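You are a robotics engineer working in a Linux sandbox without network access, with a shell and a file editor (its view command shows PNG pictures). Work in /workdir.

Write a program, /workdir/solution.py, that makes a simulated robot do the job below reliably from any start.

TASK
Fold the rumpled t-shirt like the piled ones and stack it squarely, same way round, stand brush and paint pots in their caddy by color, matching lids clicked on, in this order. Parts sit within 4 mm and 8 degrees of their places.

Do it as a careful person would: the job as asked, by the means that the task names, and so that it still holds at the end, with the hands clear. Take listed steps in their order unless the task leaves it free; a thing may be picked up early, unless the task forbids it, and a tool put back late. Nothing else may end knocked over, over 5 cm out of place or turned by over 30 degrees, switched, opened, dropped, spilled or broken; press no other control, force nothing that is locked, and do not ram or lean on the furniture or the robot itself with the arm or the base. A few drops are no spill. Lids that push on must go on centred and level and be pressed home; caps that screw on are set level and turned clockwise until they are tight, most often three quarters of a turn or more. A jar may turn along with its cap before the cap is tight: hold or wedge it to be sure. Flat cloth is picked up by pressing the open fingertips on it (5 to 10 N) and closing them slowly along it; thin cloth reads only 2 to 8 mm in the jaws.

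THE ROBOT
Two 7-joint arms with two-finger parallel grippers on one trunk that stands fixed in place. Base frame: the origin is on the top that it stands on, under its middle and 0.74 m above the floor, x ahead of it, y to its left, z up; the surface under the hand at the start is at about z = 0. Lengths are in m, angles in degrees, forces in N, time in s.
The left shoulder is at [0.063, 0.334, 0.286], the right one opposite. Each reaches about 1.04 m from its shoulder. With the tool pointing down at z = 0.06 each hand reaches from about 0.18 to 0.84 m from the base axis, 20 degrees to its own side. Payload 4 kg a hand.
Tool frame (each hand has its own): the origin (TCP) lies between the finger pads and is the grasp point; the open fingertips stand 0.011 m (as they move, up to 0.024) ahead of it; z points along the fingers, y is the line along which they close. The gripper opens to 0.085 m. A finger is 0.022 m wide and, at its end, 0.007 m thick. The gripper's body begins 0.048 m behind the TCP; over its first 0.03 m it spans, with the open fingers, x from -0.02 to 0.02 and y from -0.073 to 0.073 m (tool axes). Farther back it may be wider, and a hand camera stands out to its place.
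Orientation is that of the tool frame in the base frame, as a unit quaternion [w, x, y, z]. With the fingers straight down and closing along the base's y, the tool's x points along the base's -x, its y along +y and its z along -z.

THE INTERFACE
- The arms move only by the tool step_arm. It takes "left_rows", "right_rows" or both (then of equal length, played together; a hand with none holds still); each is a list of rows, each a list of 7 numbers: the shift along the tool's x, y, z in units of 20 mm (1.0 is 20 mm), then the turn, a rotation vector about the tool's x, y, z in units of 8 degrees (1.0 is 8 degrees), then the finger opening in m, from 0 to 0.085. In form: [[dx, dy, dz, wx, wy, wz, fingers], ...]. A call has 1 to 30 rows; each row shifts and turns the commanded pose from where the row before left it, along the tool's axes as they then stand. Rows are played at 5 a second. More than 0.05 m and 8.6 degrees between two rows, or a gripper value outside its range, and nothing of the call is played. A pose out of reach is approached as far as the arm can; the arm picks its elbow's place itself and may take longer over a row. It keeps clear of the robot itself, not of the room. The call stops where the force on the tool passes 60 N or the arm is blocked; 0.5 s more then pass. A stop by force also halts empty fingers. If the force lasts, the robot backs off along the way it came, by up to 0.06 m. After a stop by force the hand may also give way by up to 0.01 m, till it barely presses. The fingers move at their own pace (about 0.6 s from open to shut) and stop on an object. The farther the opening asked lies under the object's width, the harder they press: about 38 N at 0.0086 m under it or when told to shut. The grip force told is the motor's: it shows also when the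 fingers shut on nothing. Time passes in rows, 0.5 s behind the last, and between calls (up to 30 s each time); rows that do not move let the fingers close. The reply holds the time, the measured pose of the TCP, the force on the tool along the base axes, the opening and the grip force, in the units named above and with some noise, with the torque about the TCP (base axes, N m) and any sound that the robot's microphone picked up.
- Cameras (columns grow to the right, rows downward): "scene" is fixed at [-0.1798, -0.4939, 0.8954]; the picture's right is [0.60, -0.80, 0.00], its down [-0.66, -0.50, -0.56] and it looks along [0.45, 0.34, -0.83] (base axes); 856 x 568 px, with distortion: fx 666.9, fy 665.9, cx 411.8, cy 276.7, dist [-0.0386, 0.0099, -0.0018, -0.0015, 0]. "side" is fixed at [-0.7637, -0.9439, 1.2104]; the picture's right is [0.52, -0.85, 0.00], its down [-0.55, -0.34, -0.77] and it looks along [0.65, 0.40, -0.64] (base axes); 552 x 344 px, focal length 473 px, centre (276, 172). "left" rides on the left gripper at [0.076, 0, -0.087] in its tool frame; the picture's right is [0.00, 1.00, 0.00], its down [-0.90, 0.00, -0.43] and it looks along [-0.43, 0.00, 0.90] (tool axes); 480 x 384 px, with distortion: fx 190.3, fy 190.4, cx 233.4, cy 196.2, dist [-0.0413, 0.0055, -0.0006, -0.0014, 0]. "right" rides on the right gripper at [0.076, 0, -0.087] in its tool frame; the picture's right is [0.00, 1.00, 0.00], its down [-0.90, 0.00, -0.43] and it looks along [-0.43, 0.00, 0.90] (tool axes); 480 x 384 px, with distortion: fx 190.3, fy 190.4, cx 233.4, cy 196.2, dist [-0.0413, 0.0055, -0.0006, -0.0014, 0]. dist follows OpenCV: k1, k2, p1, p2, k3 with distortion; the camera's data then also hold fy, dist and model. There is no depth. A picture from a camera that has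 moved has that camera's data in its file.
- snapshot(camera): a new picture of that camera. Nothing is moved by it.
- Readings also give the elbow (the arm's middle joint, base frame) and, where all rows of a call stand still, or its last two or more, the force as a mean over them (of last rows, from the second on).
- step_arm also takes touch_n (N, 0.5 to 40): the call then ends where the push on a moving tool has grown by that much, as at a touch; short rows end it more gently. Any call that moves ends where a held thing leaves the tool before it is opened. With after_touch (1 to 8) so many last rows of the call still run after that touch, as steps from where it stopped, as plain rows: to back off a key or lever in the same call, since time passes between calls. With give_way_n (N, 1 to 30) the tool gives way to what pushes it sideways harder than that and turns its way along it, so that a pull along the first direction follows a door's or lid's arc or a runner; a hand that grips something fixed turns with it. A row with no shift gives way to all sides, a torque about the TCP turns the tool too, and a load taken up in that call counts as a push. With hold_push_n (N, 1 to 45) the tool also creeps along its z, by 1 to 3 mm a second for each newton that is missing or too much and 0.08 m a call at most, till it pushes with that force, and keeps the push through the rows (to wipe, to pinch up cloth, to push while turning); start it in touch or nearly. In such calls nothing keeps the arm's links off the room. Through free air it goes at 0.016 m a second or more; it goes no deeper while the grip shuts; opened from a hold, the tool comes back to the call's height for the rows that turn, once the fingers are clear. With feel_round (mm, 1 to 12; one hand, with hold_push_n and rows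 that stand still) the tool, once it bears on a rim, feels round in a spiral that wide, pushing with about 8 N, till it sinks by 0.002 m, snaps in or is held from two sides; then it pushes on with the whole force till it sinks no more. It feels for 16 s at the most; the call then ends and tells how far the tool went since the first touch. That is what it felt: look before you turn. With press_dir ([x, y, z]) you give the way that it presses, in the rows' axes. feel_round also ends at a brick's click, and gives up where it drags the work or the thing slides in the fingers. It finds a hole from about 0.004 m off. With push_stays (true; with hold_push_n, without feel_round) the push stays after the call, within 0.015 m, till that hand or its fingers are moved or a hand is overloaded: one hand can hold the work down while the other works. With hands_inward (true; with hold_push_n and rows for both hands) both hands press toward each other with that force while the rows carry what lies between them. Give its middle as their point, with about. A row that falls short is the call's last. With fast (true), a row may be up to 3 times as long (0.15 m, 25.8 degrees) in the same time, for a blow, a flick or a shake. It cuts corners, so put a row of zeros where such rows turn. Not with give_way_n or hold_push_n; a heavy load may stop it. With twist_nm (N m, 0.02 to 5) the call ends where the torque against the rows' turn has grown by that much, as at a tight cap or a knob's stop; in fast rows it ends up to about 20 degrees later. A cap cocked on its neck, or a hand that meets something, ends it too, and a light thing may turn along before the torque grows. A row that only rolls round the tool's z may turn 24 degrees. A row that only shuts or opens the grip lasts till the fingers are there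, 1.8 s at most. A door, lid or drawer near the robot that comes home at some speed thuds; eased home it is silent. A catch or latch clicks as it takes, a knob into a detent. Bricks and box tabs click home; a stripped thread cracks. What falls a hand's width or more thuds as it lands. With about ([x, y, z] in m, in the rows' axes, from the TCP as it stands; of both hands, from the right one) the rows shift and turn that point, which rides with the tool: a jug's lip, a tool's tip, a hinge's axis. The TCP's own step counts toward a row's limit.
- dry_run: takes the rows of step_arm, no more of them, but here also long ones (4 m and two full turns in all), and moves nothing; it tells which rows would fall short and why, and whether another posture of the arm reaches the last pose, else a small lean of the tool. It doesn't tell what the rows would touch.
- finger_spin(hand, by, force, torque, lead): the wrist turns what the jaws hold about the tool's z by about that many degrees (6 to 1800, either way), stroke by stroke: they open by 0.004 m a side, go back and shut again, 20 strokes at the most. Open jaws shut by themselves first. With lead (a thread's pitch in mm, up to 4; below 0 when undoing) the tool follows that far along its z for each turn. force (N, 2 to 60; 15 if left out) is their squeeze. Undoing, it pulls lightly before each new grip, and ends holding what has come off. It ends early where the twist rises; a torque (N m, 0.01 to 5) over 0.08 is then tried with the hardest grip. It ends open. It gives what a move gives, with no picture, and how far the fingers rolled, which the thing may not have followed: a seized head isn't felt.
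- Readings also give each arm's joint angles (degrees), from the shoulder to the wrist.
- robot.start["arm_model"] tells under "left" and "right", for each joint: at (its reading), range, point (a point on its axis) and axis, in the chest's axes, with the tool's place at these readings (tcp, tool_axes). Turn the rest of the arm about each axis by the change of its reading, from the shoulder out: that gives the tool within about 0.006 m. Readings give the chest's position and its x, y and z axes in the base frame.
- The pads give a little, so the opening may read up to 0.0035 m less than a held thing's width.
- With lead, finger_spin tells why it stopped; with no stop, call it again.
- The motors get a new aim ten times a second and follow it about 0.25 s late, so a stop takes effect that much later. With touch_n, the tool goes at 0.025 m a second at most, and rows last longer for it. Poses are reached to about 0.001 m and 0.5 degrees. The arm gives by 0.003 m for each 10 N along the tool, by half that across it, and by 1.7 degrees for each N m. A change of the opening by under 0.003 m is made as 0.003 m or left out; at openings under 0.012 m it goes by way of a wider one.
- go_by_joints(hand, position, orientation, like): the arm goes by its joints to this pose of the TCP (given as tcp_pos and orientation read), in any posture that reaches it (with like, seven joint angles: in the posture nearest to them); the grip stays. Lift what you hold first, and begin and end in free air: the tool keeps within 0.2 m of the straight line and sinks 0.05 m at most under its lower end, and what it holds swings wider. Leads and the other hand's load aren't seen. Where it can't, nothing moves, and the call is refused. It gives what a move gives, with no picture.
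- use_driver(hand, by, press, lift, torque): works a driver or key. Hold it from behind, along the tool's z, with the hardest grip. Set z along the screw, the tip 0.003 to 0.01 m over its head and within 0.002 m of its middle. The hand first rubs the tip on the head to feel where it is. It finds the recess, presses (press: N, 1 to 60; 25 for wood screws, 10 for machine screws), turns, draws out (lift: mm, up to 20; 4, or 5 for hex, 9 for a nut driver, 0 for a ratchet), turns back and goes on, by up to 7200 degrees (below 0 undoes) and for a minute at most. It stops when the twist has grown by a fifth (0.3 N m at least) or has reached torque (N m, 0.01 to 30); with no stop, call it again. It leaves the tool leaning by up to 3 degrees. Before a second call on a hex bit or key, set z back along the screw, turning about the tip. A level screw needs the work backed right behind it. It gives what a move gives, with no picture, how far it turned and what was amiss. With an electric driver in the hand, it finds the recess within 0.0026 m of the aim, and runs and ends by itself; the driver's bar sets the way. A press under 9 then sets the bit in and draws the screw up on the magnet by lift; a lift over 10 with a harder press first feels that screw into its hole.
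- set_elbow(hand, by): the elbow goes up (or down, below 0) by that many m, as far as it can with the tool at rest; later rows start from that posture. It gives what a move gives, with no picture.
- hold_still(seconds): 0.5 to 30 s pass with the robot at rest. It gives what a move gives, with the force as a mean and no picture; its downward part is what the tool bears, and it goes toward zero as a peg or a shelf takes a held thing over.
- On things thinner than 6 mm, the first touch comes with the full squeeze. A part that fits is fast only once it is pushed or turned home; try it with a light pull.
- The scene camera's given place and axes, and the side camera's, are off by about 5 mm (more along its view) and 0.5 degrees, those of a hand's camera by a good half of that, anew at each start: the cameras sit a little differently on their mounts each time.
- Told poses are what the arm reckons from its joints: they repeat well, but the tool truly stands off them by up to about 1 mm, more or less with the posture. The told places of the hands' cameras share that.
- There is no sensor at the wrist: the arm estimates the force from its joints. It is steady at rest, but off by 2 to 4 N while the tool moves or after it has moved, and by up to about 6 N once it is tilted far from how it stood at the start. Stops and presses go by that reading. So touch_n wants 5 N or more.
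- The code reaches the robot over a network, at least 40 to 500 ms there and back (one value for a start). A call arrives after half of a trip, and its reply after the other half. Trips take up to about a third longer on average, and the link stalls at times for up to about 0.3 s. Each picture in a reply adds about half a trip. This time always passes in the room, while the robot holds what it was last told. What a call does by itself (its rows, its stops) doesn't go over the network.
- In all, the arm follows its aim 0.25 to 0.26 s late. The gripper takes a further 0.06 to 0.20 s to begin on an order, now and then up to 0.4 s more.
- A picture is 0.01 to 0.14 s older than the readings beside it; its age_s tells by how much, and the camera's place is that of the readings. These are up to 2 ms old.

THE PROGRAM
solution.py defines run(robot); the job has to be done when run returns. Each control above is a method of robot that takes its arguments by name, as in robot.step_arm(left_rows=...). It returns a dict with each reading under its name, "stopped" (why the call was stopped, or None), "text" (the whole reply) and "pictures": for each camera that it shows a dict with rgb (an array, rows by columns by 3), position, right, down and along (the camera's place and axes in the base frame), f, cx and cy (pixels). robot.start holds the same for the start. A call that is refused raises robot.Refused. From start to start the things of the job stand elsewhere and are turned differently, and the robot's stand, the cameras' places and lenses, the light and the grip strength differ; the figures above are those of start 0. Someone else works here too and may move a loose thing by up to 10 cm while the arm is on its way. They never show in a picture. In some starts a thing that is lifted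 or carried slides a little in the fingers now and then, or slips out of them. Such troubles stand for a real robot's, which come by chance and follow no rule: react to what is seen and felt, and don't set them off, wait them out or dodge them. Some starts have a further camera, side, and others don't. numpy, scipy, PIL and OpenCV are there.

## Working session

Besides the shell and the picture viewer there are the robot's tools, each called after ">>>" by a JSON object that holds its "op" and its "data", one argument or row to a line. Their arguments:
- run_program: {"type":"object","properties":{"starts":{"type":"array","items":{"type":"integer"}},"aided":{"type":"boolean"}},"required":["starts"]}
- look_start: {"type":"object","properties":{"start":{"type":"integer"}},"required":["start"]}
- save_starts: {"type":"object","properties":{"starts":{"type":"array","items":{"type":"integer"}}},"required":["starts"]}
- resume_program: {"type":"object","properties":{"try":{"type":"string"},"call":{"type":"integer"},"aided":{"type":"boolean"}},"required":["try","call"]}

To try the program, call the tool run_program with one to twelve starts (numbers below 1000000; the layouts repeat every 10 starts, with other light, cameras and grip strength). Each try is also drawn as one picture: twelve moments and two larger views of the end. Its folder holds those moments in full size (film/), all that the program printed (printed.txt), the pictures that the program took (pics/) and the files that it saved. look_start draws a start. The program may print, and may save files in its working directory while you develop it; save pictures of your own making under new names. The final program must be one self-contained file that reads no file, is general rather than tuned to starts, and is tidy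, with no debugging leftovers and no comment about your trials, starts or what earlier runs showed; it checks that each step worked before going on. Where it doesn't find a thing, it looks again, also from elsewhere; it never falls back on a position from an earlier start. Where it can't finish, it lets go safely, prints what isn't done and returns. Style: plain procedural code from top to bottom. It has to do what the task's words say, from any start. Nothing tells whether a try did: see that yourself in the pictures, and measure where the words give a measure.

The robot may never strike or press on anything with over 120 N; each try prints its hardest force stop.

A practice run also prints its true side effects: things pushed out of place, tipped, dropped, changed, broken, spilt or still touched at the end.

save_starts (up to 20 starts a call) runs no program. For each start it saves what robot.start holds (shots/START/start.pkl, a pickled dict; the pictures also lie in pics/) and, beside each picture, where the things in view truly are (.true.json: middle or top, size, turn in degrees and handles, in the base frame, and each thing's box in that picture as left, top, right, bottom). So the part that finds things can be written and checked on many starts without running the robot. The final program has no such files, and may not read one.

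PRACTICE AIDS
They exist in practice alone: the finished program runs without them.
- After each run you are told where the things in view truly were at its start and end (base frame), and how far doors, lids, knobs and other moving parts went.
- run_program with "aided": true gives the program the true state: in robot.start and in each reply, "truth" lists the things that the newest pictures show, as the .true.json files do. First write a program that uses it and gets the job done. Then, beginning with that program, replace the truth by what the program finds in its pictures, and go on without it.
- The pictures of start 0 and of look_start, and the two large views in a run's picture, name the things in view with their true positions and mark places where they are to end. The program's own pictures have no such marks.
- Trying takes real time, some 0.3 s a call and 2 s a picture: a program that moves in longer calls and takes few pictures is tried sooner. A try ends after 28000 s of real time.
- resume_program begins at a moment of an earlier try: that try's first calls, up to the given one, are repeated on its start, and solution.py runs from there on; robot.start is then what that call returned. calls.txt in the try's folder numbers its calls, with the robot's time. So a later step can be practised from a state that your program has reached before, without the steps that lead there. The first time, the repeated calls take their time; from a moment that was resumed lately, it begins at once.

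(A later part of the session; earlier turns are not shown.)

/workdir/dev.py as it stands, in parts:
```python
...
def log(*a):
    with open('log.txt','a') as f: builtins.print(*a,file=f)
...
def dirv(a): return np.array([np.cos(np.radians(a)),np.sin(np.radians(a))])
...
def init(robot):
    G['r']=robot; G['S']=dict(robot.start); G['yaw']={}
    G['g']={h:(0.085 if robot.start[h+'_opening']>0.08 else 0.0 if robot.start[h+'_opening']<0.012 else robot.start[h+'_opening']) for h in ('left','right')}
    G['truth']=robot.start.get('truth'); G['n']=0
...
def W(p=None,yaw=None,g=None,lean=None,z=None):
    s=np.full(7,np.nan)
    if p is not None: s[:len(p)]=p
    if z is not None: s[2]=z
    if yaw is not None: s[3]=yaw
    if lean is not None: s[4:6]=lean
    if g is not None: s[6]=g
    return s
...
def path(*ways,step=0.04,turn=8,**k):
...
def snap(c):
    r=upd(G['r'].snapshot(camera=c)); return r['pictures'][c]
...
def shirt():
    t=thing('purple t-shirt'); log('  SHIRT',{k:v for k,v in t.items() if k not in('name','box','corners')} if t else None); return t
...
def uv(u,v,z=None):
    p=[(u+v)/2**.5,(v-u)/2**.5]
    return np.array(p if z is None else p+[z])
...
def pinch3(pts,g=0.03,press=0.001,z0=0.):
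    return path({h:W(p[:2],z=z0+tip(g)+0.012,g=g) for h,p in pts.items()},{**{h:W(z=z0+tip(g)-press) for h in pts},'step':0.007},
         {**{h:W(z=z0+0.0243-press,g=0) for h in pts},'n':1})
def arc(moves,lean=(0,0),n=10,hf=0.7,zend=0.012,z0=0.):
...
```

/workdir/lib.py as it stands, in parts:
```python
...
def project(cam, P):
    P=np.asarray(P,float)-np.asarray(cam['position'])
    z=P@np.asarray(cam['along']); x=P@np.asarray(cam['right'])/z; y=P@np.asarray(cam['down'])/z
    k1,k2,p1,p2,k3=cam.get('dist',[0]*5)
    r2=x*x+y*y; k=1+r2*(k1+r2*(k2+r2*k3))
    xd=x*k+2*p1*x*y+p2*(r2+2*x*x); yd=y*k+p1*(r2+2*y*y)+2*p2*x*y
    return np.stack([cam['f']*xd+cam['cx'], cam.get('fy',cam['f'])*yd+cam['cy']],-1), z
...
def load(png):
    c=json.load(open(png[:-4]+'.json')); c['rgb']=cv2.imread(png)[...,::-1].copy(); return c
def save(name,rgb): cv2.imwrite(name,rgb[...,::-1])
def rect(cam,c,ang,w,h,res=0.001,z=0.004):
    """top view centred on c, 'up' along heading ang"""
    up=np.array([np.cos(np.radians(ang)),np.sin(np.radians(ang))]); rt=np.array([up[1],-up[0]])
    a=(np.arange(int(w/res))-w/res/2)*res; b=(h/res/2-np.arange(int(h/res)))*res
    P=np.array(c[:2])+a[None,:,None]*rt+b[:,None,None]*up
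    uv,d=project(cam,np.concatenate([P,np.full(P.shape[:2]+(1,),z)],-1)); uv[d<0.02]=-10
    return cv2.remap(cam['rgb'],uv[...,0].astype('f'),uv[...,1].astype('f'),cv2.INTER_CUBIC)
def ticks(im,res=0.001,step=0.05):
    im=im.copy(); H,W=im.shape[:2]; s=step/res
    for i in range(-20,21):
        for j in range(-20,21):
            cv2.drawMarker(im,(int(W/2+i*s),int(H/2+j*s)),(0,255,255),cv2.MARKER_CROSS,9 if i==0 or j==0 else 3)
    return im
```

```bash
cd /workdir; cat runs/010_start6/log.txt | grep -v SHIRT| cut -c1-150; python3 -c "
from lib import *
import glob
r='010'
L=sorted(glob.glob(f'runs/{r}_start6/pics/*_left.png')); S=sorted(glob.glob(f'runs/{r}_start6/pics/*_scene.png'))
o=[ticks(rect(load(f),[0.40,0.0],45,0.40,0.48)) for f in S[-3:]+L[-1:]]
save('v/m.png',np.hstack(o))
"
```

```text
wall 1798348754.7167144
#1 t=67.0 rt=3 l [0.634 0.022 0.101] y45 err [ 0. -2.  1.] 1 F [0.2, -4.4, -0.4] o 0.03 0.0 q [ 34  58  15  52 -14  72 114]
#1 t=67.0 rt=3 r [ 0.49 -0.22  0.1 ] y225 err [-1. -1. -0.] 0 F [1.0, -0.1, 1.3] o 0.0303 0.0 q [  9  34  -8 104   6  44  26]
#2 t=69.4 rt=9 l [0.635 0.023 0.027] y45 err [ 1. -0.  4.] 0 F [-2.2, -2.0, 7.1] o 0.0022 19.4 q [ 33  62  14  56 -14  63 115]
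#2 t=69.4 rt=9 r [ 0.491 -0.218  0.026] y225 err [1. 1. 3.] 0 F [0.0, 0.1, 5.8] o 0.0019 20.2 q [ 10  42  -6 106   7  33  25]
#3 t=73.0 rt=20 l [0.555 0.102 0.029] y45 err [-0.  0. -4.] 0 F [0.3, -1.5, 0.0] o 0.0022 19.6 q [  9  44 -14 110 -24   4 142]
#3 t=73.0 rt=20 r [ 0.314 -0.042  0.03 ] y225 err [ 0. -0. -4.] 0 F [1.0, 0.1, -1.7] o 0.0019 20.0 q [ 76  43  13 113  26  37 -42]
#5 t=75.9 rt=10 l [0.555 0.102 0.1  ] y45 err [-0.  0. -0.] 0 F [-2.0, -4.0, -0.5] o 0.0252 0.0 q [ 29  43   7  82  -6  55 116]
#5 t=75.9 rt=10 r [ 0.313 -0.042  0.1  ] y225 err [-0.  0.  0.] 0 F [1.0, 0.4, -0.2] o 0.0252 0.0 q [ 42  28  -8 115   7  38 -10]
#6 t=77.4 rt=1 l [0.447 0.211 0.101] y45 err [-0.  0.  1.] 0 F [0.3, -2.2, -2.5] o 0.0303 0.0 q [ 22  29   7 112  -6  40 124]
#6 t=77.4 rt=1 r [0.216 0.03  0.1  ] y225 err [-1. -0.  0.] 0 F [0.2, 1.6, -2.5] o 0.03 0.2 q [ 60  29  -8 113   7  39 -28]
#8 t=82.0 rt=28 l [0.448 0.209 0.026] y45 err [ 1. -2.  3.] 0 F [-3.3, -6.4, 5.9] o 0.003 19.5 q [ 20  38   4 114  -7  27 124]
#8 t=82.0 rt=28 r [0.219 0.032 0.028] y225 err [2. 2. 5.] 0 F [2.6, 0.4, 10.8] o 0.003 19.5 q [ 62  38  -6 116   9  26 -29]
#9 t=84.9 rt=17 l [0.517 0.141 0.032] y45 err [-1.  1. -4.] 0 F [-1.0, -3.5, -0.1] o 0.0022 20.3 q [ 26  45   6  96  -6  40 118]
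#9 t=84.9 rt=17 r [ 0.337 -0.092  0.034] y225 err [-1. -1. -3.] 0 F [0.6, 1.8, 5.6] o 0.0022 19.7 q [ 35  35  -8 121  11  24  -6]
#10 t=90.5 rt=21 l [0.418 0.009 0.3  ] y45 err [1. 1. 0.] 0 F [-1.9, -3.3, -0.6] o 0.0851 0.1 q [45 24  5 77 -2 79 95]
#10 t=90.5 rt=21 r [ 0.45  -0.398  0.297] y200 err [ 0.  2. -3.] 0 F [1.8, 0.0, -1.4] o 0.0851 0.1 q [-8 13  3 94  0 74 30]
wall 1798348871.0142024
```

View /workdir/v/m.png

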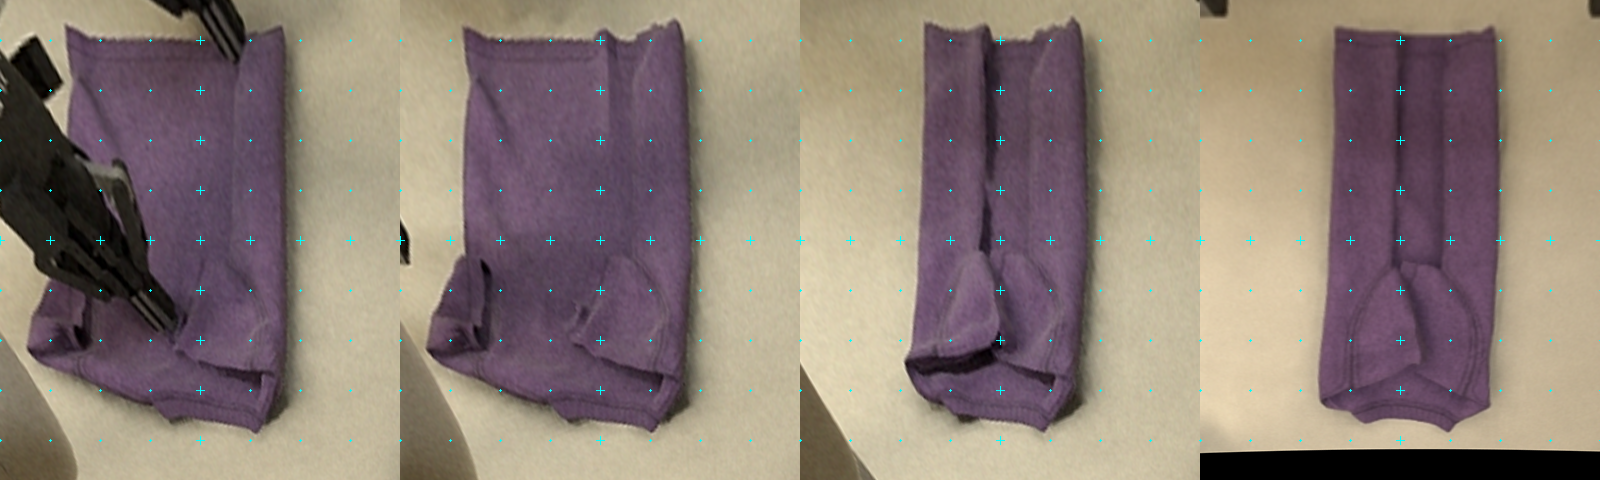

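```bash
cd /workdir; cat > solution.py <<'EOF'
import sys; sys.path.insert(0,'/workdir')
from dev import *
def run(robot):
    init(robot); log('wall',time.time())
    a=uv(0.285,0.116); b=uv(0.298,0.472)
    path({'left':W([*a,0.1],135,0.035)})
    pinch3({'left':a},g=0.035)
    w=arc({'left':(a,b)},n=14,hf=0.75,zend=0.022,lean=-20*dirv(45))
    path(*w[:7]); snap('scene'); path(*w[7:]); snap('scene')
    path({'left':W(g=0.03)},{'left':W(z=0.1,lean=[0,0])},{'left':W(uv(0.29,0.40,0.2),45,0.085,[0,0])})
    snap('left');snap('scene');shirt(); log('wall',time.time())
EOF
cat > show.py <<'EOF'
import sys,glob
from lib import *
# show.py run cx cy ang w h z files(n last, kinds)
r=sys.argv[1]; cx,cy,an,w,h,z=map(float,sys.argv[2:8])
fs=sorted(f for f in glob.glob(f'runs/{r}*/pics/*.png'))[-int(sys.argv[8]):]
o=[]
for f in fs:
    c=load(f); H=400
    if 'left' in f or 'right' in f: im=ticks(rect(c,[cx,cy],an,w,h,h/H,z),h/H)
    else:
        p,_=project(c,[cx,cy,0.07]); s=int(c['f']*0.2/np.linalg.norm(np.array(c['position'])-[cx,cy,0]))
        im=cv2.resize(cv2.getRectSubPix(c['rgb'],(2*s,2*s),tuple(map(float,p))),(H,H),interpolation=cv2.INTER_CUBIC)
    o.append(cv2.resize(im,(im.shape[1],H)))
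save('v/m.png',np.hstack(o))
EOF
```

```text
(no output)
```

>>> {"op": "resume_program", "data": {
  "try": "010_start6",
  "call": 43,
  "aided": true
}}

```text
start 6: the program ran to its end; ended at 107 s after 9 calls; force stops 0; side effects: none; picture: runs/011_start6/film.png
truly, at the start (base frame, m): purple t-shirt middle [0.175, -0.134, 0.032], its own corners (two of the hem, then the upper outer ends) [[0.129, -0.216, 0.004], [0.197, -0.165, 0.001], [0.278, -0.132, 0.003], [0.088, -0.099, 0.009]], the middle of its top edge [0.2, -0.047, 0.01], 22% lying open; orange paint pot middle [0.4, -0.47, 0.028], turned -45.0 degrees; black paint pot middle [0.45, -0.521, 0.028], turned -45.0 degrees; green paint pot middle [0.349, -0.419, 0.028], turned -45.0 degrees; stencil brush middle [0.308, -0.562, 0.042], turned -45.0 degrees; orange pot lid middle [0.405, -0.572, 0.012], turned -45.0 degrees; black pot lid middle [0.298, -0.465, 0.012], turned -45.0 degrees; green pot lid middle [0.351, -0.518, 0.012], turned -45.0 degrees; paint caddy middle [0.463, -0.407, 0.018], turned -45.0 degrees; paint board middle [0.392, -0.477, 0.003], turned -45.0 degrees
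truly, at the end (base frame, m): purple t-shirt middle [0.466, 0.05, 0.018], its own corners (two of the hem, then the upper outer ends) [[0.53, 0.126, 0.014], [0.554, 0.092, 0.005], [0.432, 0.039, 0.014], [0.429, 0.061, 0.014]], the middle of its top edge [0.544, 0.123, 0.009], 27% lying open; orange paint pot middle [0.4, -0.47, 0.028], turned -45.0 degrees; black paint pot middle [0.45, -0.521, 0.028], turned -45.0 degrees; green paint pot middle [0.349, -0.419, 0.028], turned -45.0 degrees; stencil brush middle [0.308, -0.562, 0.042], turned -45.0 degrees; orange pot lid middle [0.405, -0.572, 0.012], turned -45.0 degrees; black pot lid middle [0.298, -0.465, 0.012], turned -45.0 degrees; green pot lid middle [0.351, -0.518, 0.012], turned -45.0 degrees; paint caddy middle [0.463, -0.407, 0.018], turned -45.0 degrees; paint board middle [0.392, -0.477, 0.003], turned -45.0 degrees; orange napkin middle [0.772, -0.183, 0.014], its own corners [[0.837, -0.192, 0.001], [0.817, -0.101, 0.004], [0.669, -0.202, 0.001], [0.808, -0.294, 0.001]], 34% lying open
```

```bash
cd /workdir; cat runs/011_start6/log.txt | cut -c1-250; python3 show.py 011 0.47 0.06 45 0.3 0.3 0.02 4
```

```text
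wall 1798349093.9848368
#1 t=94.2 rt=3 l [ 0.284 -0.119  0.1  ] y135 err [0. 0. 0.] 0 F [0.0, -3.7, -1.4] o 0.0352 0.0 q [ 78  40  23  92 -19  52  -3]
#2 t=96.5 rt=9 l [ 0.284 -0.12   0.026] y135 err [ 1. -0.  2.] 0 F [0.3, -1.2, 5.4] o 0.0022 19.8 q [ 76  47  20  95 -21  42  -1]
#3 t=99.0 rt=14 l [0.417 0.005 0.164] y135 err [ 0.  0. -4.] 0 F [-2.4, -4.1, -0.4] o 0.0022 19.9 q [ 49  33  20  91 -23  62  25]
  STOPPED stopped in row 8 (left hand): the arm was blocked (forearm on something outside); the comm
#5 t=101.5 rt=12 l [0.539 0.109 0.092] y134 err [-11. -20.  47.] 3 F [-0.2, -5.6, 0.9] o 0.0022 20.3 q [ 25  48  17  78 -29  68  48]
  TXT ['the left forearm leant on something, up to 52 N']
#7 t=106.3 rt=14 l [0.488 0.08  0.201] y45 err [1. 2. 1.] 0 F [0.7, -3.6, -0.9] o 0.0847 0.0 q [ 32  30   2  86  -1  64 106]
  TXT ['the left forearm leant on something, up to 14 N']
  SHIRT {'centre': [0.466, 0.05, 0.018], 'top_z': 0.053, 'own_corners': [[0.53, 0.126, 0.014], [0.554, 0.092, 0.005], [0.432, 0.039, 0.014], [0.429, 0.061, 0.014]], 'lies_open': 0.27, 'neck': [0.544, 0.123, 0.009]}
wall 1798349154.1213925
```

View /workdir/v/m.png

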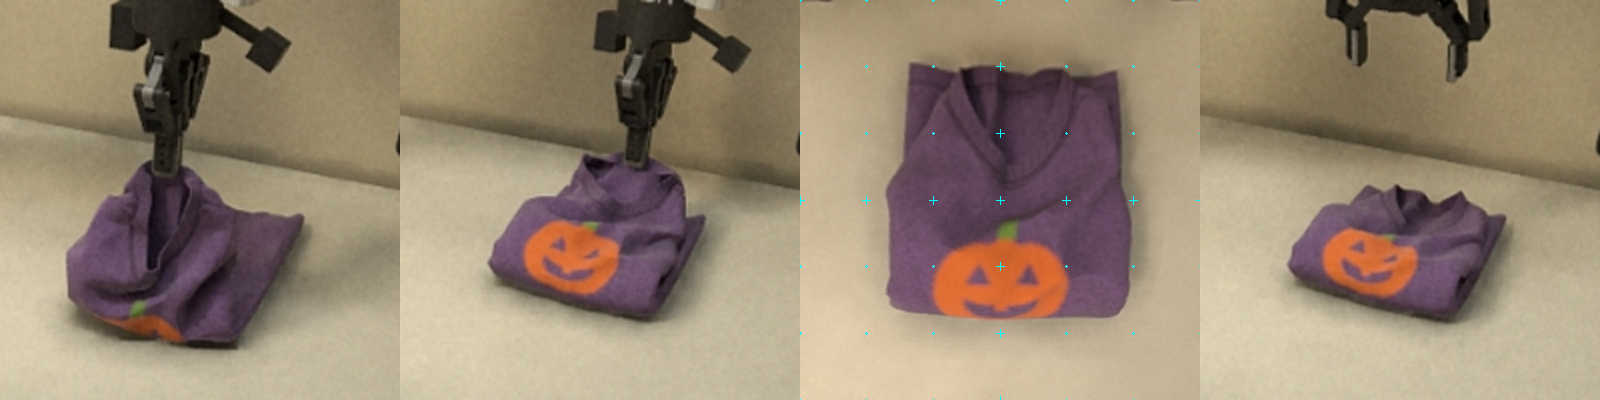

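```bash
cd /workdir; cat > solution.py <<'EOF'
import sys; sys.path.insert(0,'/workdir')
from dev import *
def run(robot):
    init(robot); log('wall',time.time())
    a=uv(0.232,0.481); b=uv(0.365,0.481)
    L=8*dirv(-45)
    path({'left':W([*uv(0.2,0.45),0.12],45,0.035,L),'right':W([*uv(0.42,0.45),0.12],225,0.035,-L)})
    path({'left':W([*a,0.07]),'right':W([*b,0.07])})
    pinch3({'left':a,'right':b},g=0.035)
    w=arc({'left':(a,uv(0.222,0.115)),'right':(b,uv(0.355,0.115))},n=14,hf=0.75,zend=0.022)
    for x in w:
        for h in x: x[h][4:6]=np.nan
    path(*w[:7]); snap('scene'); path(*w[7:]); snap('scene')
    path({'left':W(g=0.03),'right':W(g=0.03)},{'left':W(z=0.1),'right':W(z=0.1)},{'left':W(uv(0.29,0.22,0.2),45,0.085,[0,0]),'right':W([0.45,-0.4,0.3],200,0.085,[0,0])})
    snap('left');snap('scene');shirt(); log('wall',time.time())
EOF
```

```text
(no output)
```

>>> {"op": "resume_program", "data": {
  "try": "010_start6",
  "call": 43,
  "aided": true
}}

```text
start 6: the program ran to its end; ended at 109 s after 10 calls; force stops 0; side effects: none; picture: runs/012_start6/film.png
truly, at the start (base frame, m): purple t-shirt middle [0.175, -0.134, 0.032], its own corners (two of the hem, then the upper outer ends) [[0.129, -0.216, 0.004], [0.197, -0.165, 0.001], [0.278, -0.132, 0.003], [0.088, -0.099, 0.009]], the middle of its top edge [0.2, -0.047, 0.01], 22% lying open; orange paint pot middle [0.4, -0.47, 0.028], turned -45.0 degrees; black paint pot middle [0.45, -0.521, 0.028], turned -45.0 degrees; green paint pot middle [0.349, -0.419, 0.028], turned -45.0 degrees; stencil brush middle [0.308, -0.562, 0.042], turned -45.0 degrees; orange pot lid middle [0.405, -0.572, 0.012], turned -45.0 degrees; black pot lid middle [0.298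, -0.465, 0.012], turned -45.0 degrees; green pot lid middle [0.351, -0.518, 0.012], turned -45.0 degrees; paint caddy middle [0.463, -0.407, 0.018], turned -45.0 degrees; paint board middle [0.392, -0.477, 0.003], turned -45.0 degrees
truly, at the end (base frame, m): purple t-shirt middle [0.324, -0.081, 0.015], its own corners (two of the hem, then the upper outer ends) [[0.243, -0.129, 0.036], [0.267, -0.174, 0.016], [0.31, -0.047, 0.011], [0.324, -0.095, 0.009]], the middle of its top edge [0.273, -0.126, 0.002], 26% lying open; orange paint pot middle [0.4, -0.47, 0.028], turned -45.0 degrees; black paint pot middle [0.45, -0.521, 0.028], turned -45.0 degrees; green paint pot middle [0.349, -0.419, 0.028], turned -45.0 degrees; stencil brush middle [0.308, -0.562, 0.042], turned -45.0 degrees; orange pot lid middle [0.405, -0.572, 0.012], turned -45.0 degrees; black pot lid middle [0.298, -0.465, 0.012], turned -45.0 degrees; green pot lid middle [0.351, -0.518, 0.012], turned -45.0 degrees; paint caddy middle [0.463, -0.407, 0.018], turned -45.0 degrees; paint board middle [0.392, -0.477, 0.003], turned -45.0 degrees
```

```bash
cd /workdir; cat runs/012_start6/log.txt | cut -c1-250; python3 show.py 012 0.35 -0.06 45 0.3 0.3 0.02 4
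```

```text
wall 1798349230.1832662
#1 t=95.3 rt=6 l [0.46  0.176 0.12 ] y45 err [-0. -0.  0.] 0 F [-1.0, -3.5, -0.6] o 0.0352 0.0 q [ 21  26   4 113  -9  34 124]
#1 t=95.3 rt=6 r [0.616 0.019 0.122] y225 err [ 1. -2.  2.] 0 F [2.1, 0.3, -0.9] o 0.0348 0.1 q [25 60 -9 44 -1 79 15]
#2 t=96.7 rt=2 l [0.505 0.176 0.07 ] y45 err [ 1. -0. -1.] 0 F [-0.7, -1.3, -0.4] o 0.0352 0.0 q [ 19  36   3 108 -11  30 128]
#2 t=96.7 rt=2 r [0.598 0.082 0.069] y225 err [-0.  0. -1.] 0 F [3.4, 0.3, -1.5] o 0.0348 0.0 q [31 66 -8 40 -1 76 10]
#3 t=99.0 rt=21 l [0.505 0.175 0.026] y45 err [ 1. -1.  3.] 0 F [-1.8, -2.7, 5.4] o 0.0052 12.5 q [ 17  41   1 109 -12  23 129]
#3 t=99.0 rt=21 r [0.598 0.083 0.027] y225 err [-0.  1.  3.] 0 F [2.9, 0.9, 4.2] o 0.0033 19.4 q [31 68 -8 42 -1 71 11]
#4 t=102.3 rt=35 l [0.371 0.051 0.17 ] y45 err [-1.  1. -3.] 0 F [0.3, -1.9, -0.1] o 0.0052 12.4 q [ 47  19   7 112  -4  41  97]
#4 t=102.3 rt=35 r [ 0.466 -0.043  0.17 ] y225 err [ 0.  0. -2.] 0 F [1.6, 0.2, -0.2] o 0.0033 19.6 q [ 23  35 -11  86  -2  61  13]
#6 t=104.9 rt=23 l [ 0.238 -0.075  0.045] y45 err [-1.  0. -1.] 0 F [0.2, -2.1, -0.6] o 0.0052 12.9 q [ 73  36   6 114  -1  22  68]
#6 t=104.9 rt=23 r [ 0.332 -0.17   0.045] y225 err [-1.  0. -1.] 0 F [1.9, -1.4, 1.2] o 0.0033 20.3 q [ 14  32 -12 128  -3  24  24]
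#8 t=108.7 rt=24 l [ 0.361 -0.05   0.201] y45 err [ 0. -0.  1.] 0 F [-1.2, -3.3, -0.3] o 0.0851 0.1 q [55 29  6 88 -3 63 87]
#8 t=108.7 rt=24 r [ 0.451 -0.4    0.301] y200 err [ 1. -0.  1.] 0 F [2.5, 0.5, 0.9] o 0.0851 0.1 q [-10  13   1  93   0  74  31]
  SHIRT {'centre': [0.324, -0.081, 0.015], 'top_z': 0.047, 'own_corners': [[0.243, -0.129, 0.036], [0.267, -0.174, 0.016], [0.31, -0.047, 0.011], [0.324, -0.095, 0.009]], 'lies_open': 0.26, 'neck': [0.273, -0.126, 0.002]}
wall 1798349351.847438
```

View /workdir/v/m.png

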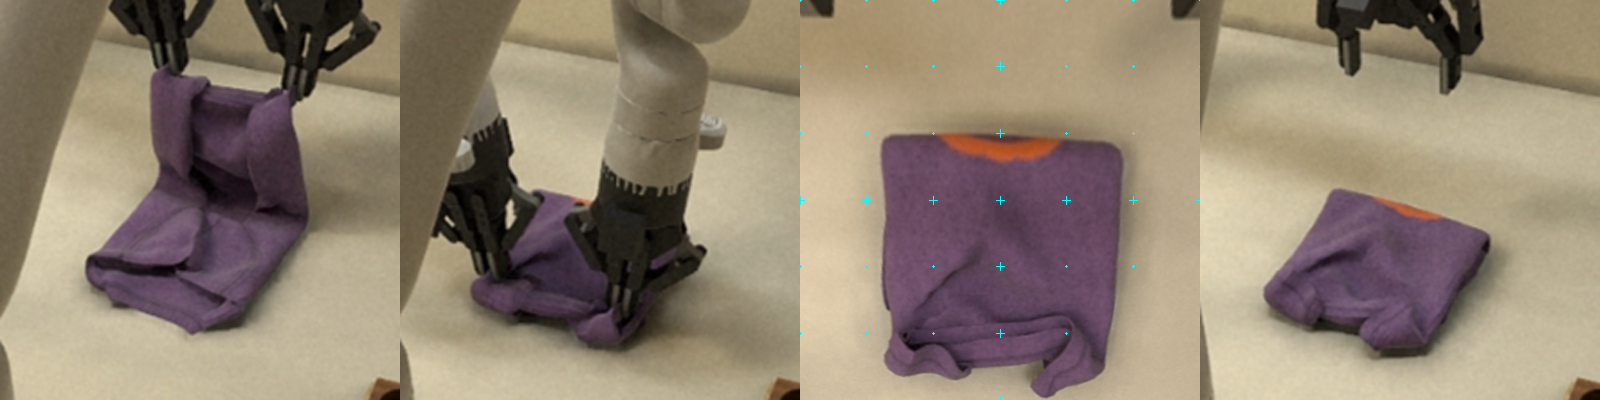

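```bash
cd /workdir; cat > solution.py <<'EOF'
import sys; sys.path.insert(0,'/workdir')
from dev import *
def run(robot):
    init(robot); log('wall',time.time())
    a=uv(0.291,0.236)
    path({'left':W([*a,0.09],135,0.05)})
    pinch3({'left':a},g=0.05)
    path({'left':W(uv(0.291,0.23,0.06)),'n':2},{'left':W(uv(0.291,0.19,0.17))},{'left':W(uv(0.291,0.2,0.26))},{'left':W(uv(0.291,0.33,0.26))},step=0.025)
    snap('scene')
    path({'left':W(uv(0.291,0.33,0.21))},{'left':W(uv(0.291,0.24,0.13))},step=0.02)
    snap('scene')
    path({'left':W(uv(0.291,0.14,0.04))},step=0.02)
    path({'left':W(g=0.05)},{'left':W(z=0.1)},{'left':W(uv(0.29,0.24,0.2),45,0.085,[0,0])})
    snap('left');snap('scene');shirt(); log('wall',time.time())
EOF
```

```text
(no output)
```

>>> {"op": "resume_program", "data": {
  "try": "012_start6",
  "call": 53,
  "aided": true
}}

```text
start 6: the program ran to its end; ended at 130 s after 10 calls; force stops 0; side effects: none; picture: runs/013_start6/film.png
truly, at the start (base frame, m): purple t-shirt middle [0.175, -0.134, 0.032], its own corners (two of the hem, then the upper outer ends) [[0.129, -0.216, 0.004], [0.197, -0.165, 0.001], [0.278, -0.132, 0.003], [0.088, -0.099, 0.009]], the middle of its top edge [0.2, -0.047, 0.01], 22% lying open; orange paint pot middle [0.4, -0.47, 0.028], turned -45.0 degrees; black paint pot middle [0.45, -0.521, 0.028], turned -45.0 degrees; green paint pot middle [0.349, -0.419, 0.028], turned -45.0 degrees; stencil brush middle [0.308, -0.562, 0.042], turned -45.0 degrees; orange pot lid middle [0.405, -0.572, 0.012], turned -45.0 degrees; black pot lid middle [0.298, -0.465, 0.012], turned -45.0 degrees; green pot lid middle [0.351, -0.518, 0.012], turned -45.0 degrees; paint caddy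 middle [0.463, -0.407, 0.018], turned -45.0 degrees; paint board middle [0.392, -0.477, 0.003], turned -45.0 degrees
truly, at the end (base frame, m): purple t-shirt middle [0.339, -0.065, 0.015], its own corners (two of the hem, then the upper outer ends) [[0.387, 0.04, 0.007], [0.464, -0.021, 0.022], [0.32, -0.044, 0.011], [0.355, -0.074, 0.017]], the middle of its top edge [0.395, -0.006, 0.01], 28% lying open; orange paint pot middle [0.4, -0.47, 0.028], turned -45.0 degrees; black paint pot middle [0.45, -0.521, 0.028], turned -45.0 degrees; green paint pot middle [0.349, -0.419, 0.028], turned -45.0 degrees; stencil brush middle [0.308, -0.562, 0.042], turned -45.0 degrees; orange pot lid middle [0.405, -0.572, 0.012], turned -45.0 degrees; black pot lid middle [0.298, -0.465, 0.012], turned -45.0 degrees; green pot lid middle [0.351, -0.518, 0.012], turned -45.0 degrees; paint caddy middle [0.463, -0.407, 0.018], turned -45.0 degrees; paint board middle [0.392, -0.477, 0.003], turned -45.0 degrees
```

```bash
cd /workdir; cat runs/013_start6/log.txt | cut -c1-250; python3 show.py 013 0.37 -0.04 45 0.3 0.3 0.02 4
```

```text
wall 1798349528.184874
#1 t=112.4 rt=3 l [ 0.373 -0.039  0.09 ] y135 err [ 0. -0.  0.] 0 F [0.4, -3.7, -0.5] o 0.0503 0.0 q [ 67  40  28  97 -23  49  15]
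#2 t=115.2 rt=28 l [ 0.374 -0.042  0.031] y135 err [ 1. -3.  7.] 1 F [-1.5, -3.3, 13.5] o 0.007 12.5 q [ 65  46  24  99 -27  41  19]
#3 t=120.1 rt=35 l [0.436 0.028 0.254] y135 err [-3.  1. -6.] 1 F [-0.2, -3.4, -0.3] o 0.0067 11.8 q [ 60  28  34  84 -16  73  20]
#5 t=123.2 rt=17 l [ 0.375 -0.037  0.13 ] y135 err [-0. -1.  0.] 0 F [-0.9, -4.3, -0.4] o 0.0067 11.7 q [ 68  36  30  95 -21  55  14]
#7 t=125.6 rt=16 l [ 0.306 -0.106  0.04 ] y135 err [ 1.  0. -0.] 0 F [-0.5, -1.2, -0.4] o 0.007 11.8 q [ 77  46  27  95 -27  45   7]
#8 t=129.8 rt=14 l [ 0.374 -0.035  0.2  ] y45 err [-0. -0.  0.] 1 F [-1.5, -6.2, -0.8] o 0.0847 0.1 q [54 28  8 89 -5 62 90]
  SHIRT {'centre': [0.339, -0.065, 0.015], 'top_z': 0.048, 'own_corners': [[0.387, 0.04, 0.007], [0.464, -0.021, 0.022], [0.32, -0.044, 0.011], [0.355, -0.074, 0.017]], 'lies_open': 0.28, 'neck': [0.395, -0.006, 0.01]}
wall 1798349649.3516808
```

View /workdir/v/m.png

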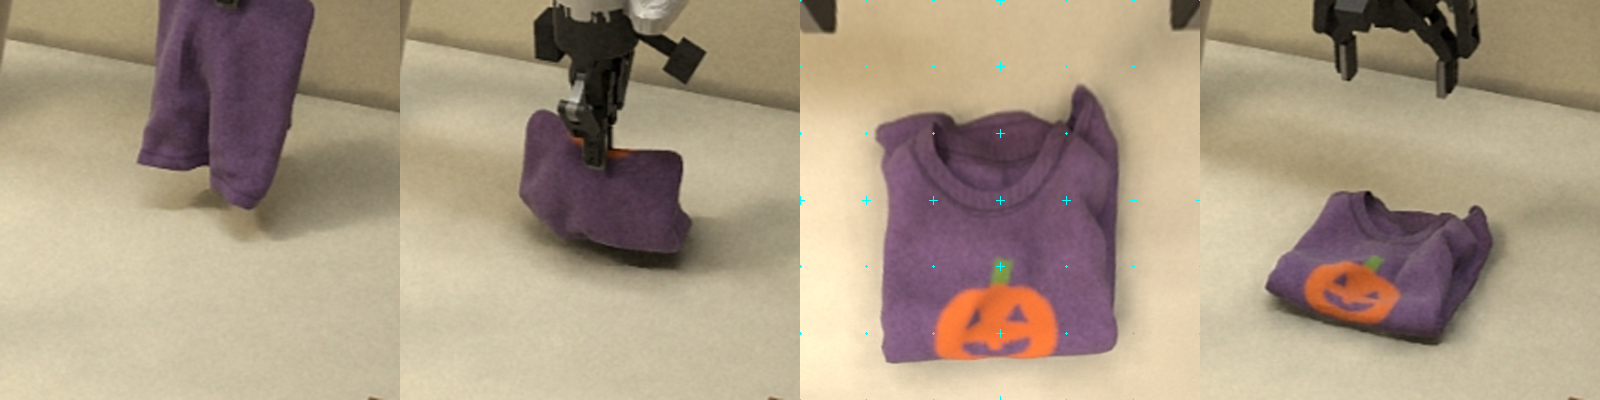

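```bash
cd /workdir; python3 -c "
from lib import *
c=load('runs/003_start0/pics/004_right.png')
a=ticks(rect(c,[0.39,-0.41],45,0.26,0.2,0.00035,0.03),0.00035,0.02)
d=load('shots/10/pics/000_scene.png')
b=cv2.resize(d['rgb'][280:568,380:660],None,fx=a.shape[0]/288,fy=a.shape[0]/288,interpolation=cv2.INTER_CUBIC)
save('v/m.png',np.hstack([a,b[:a.shape[0]]]))
"
```

```text
(no output)
```

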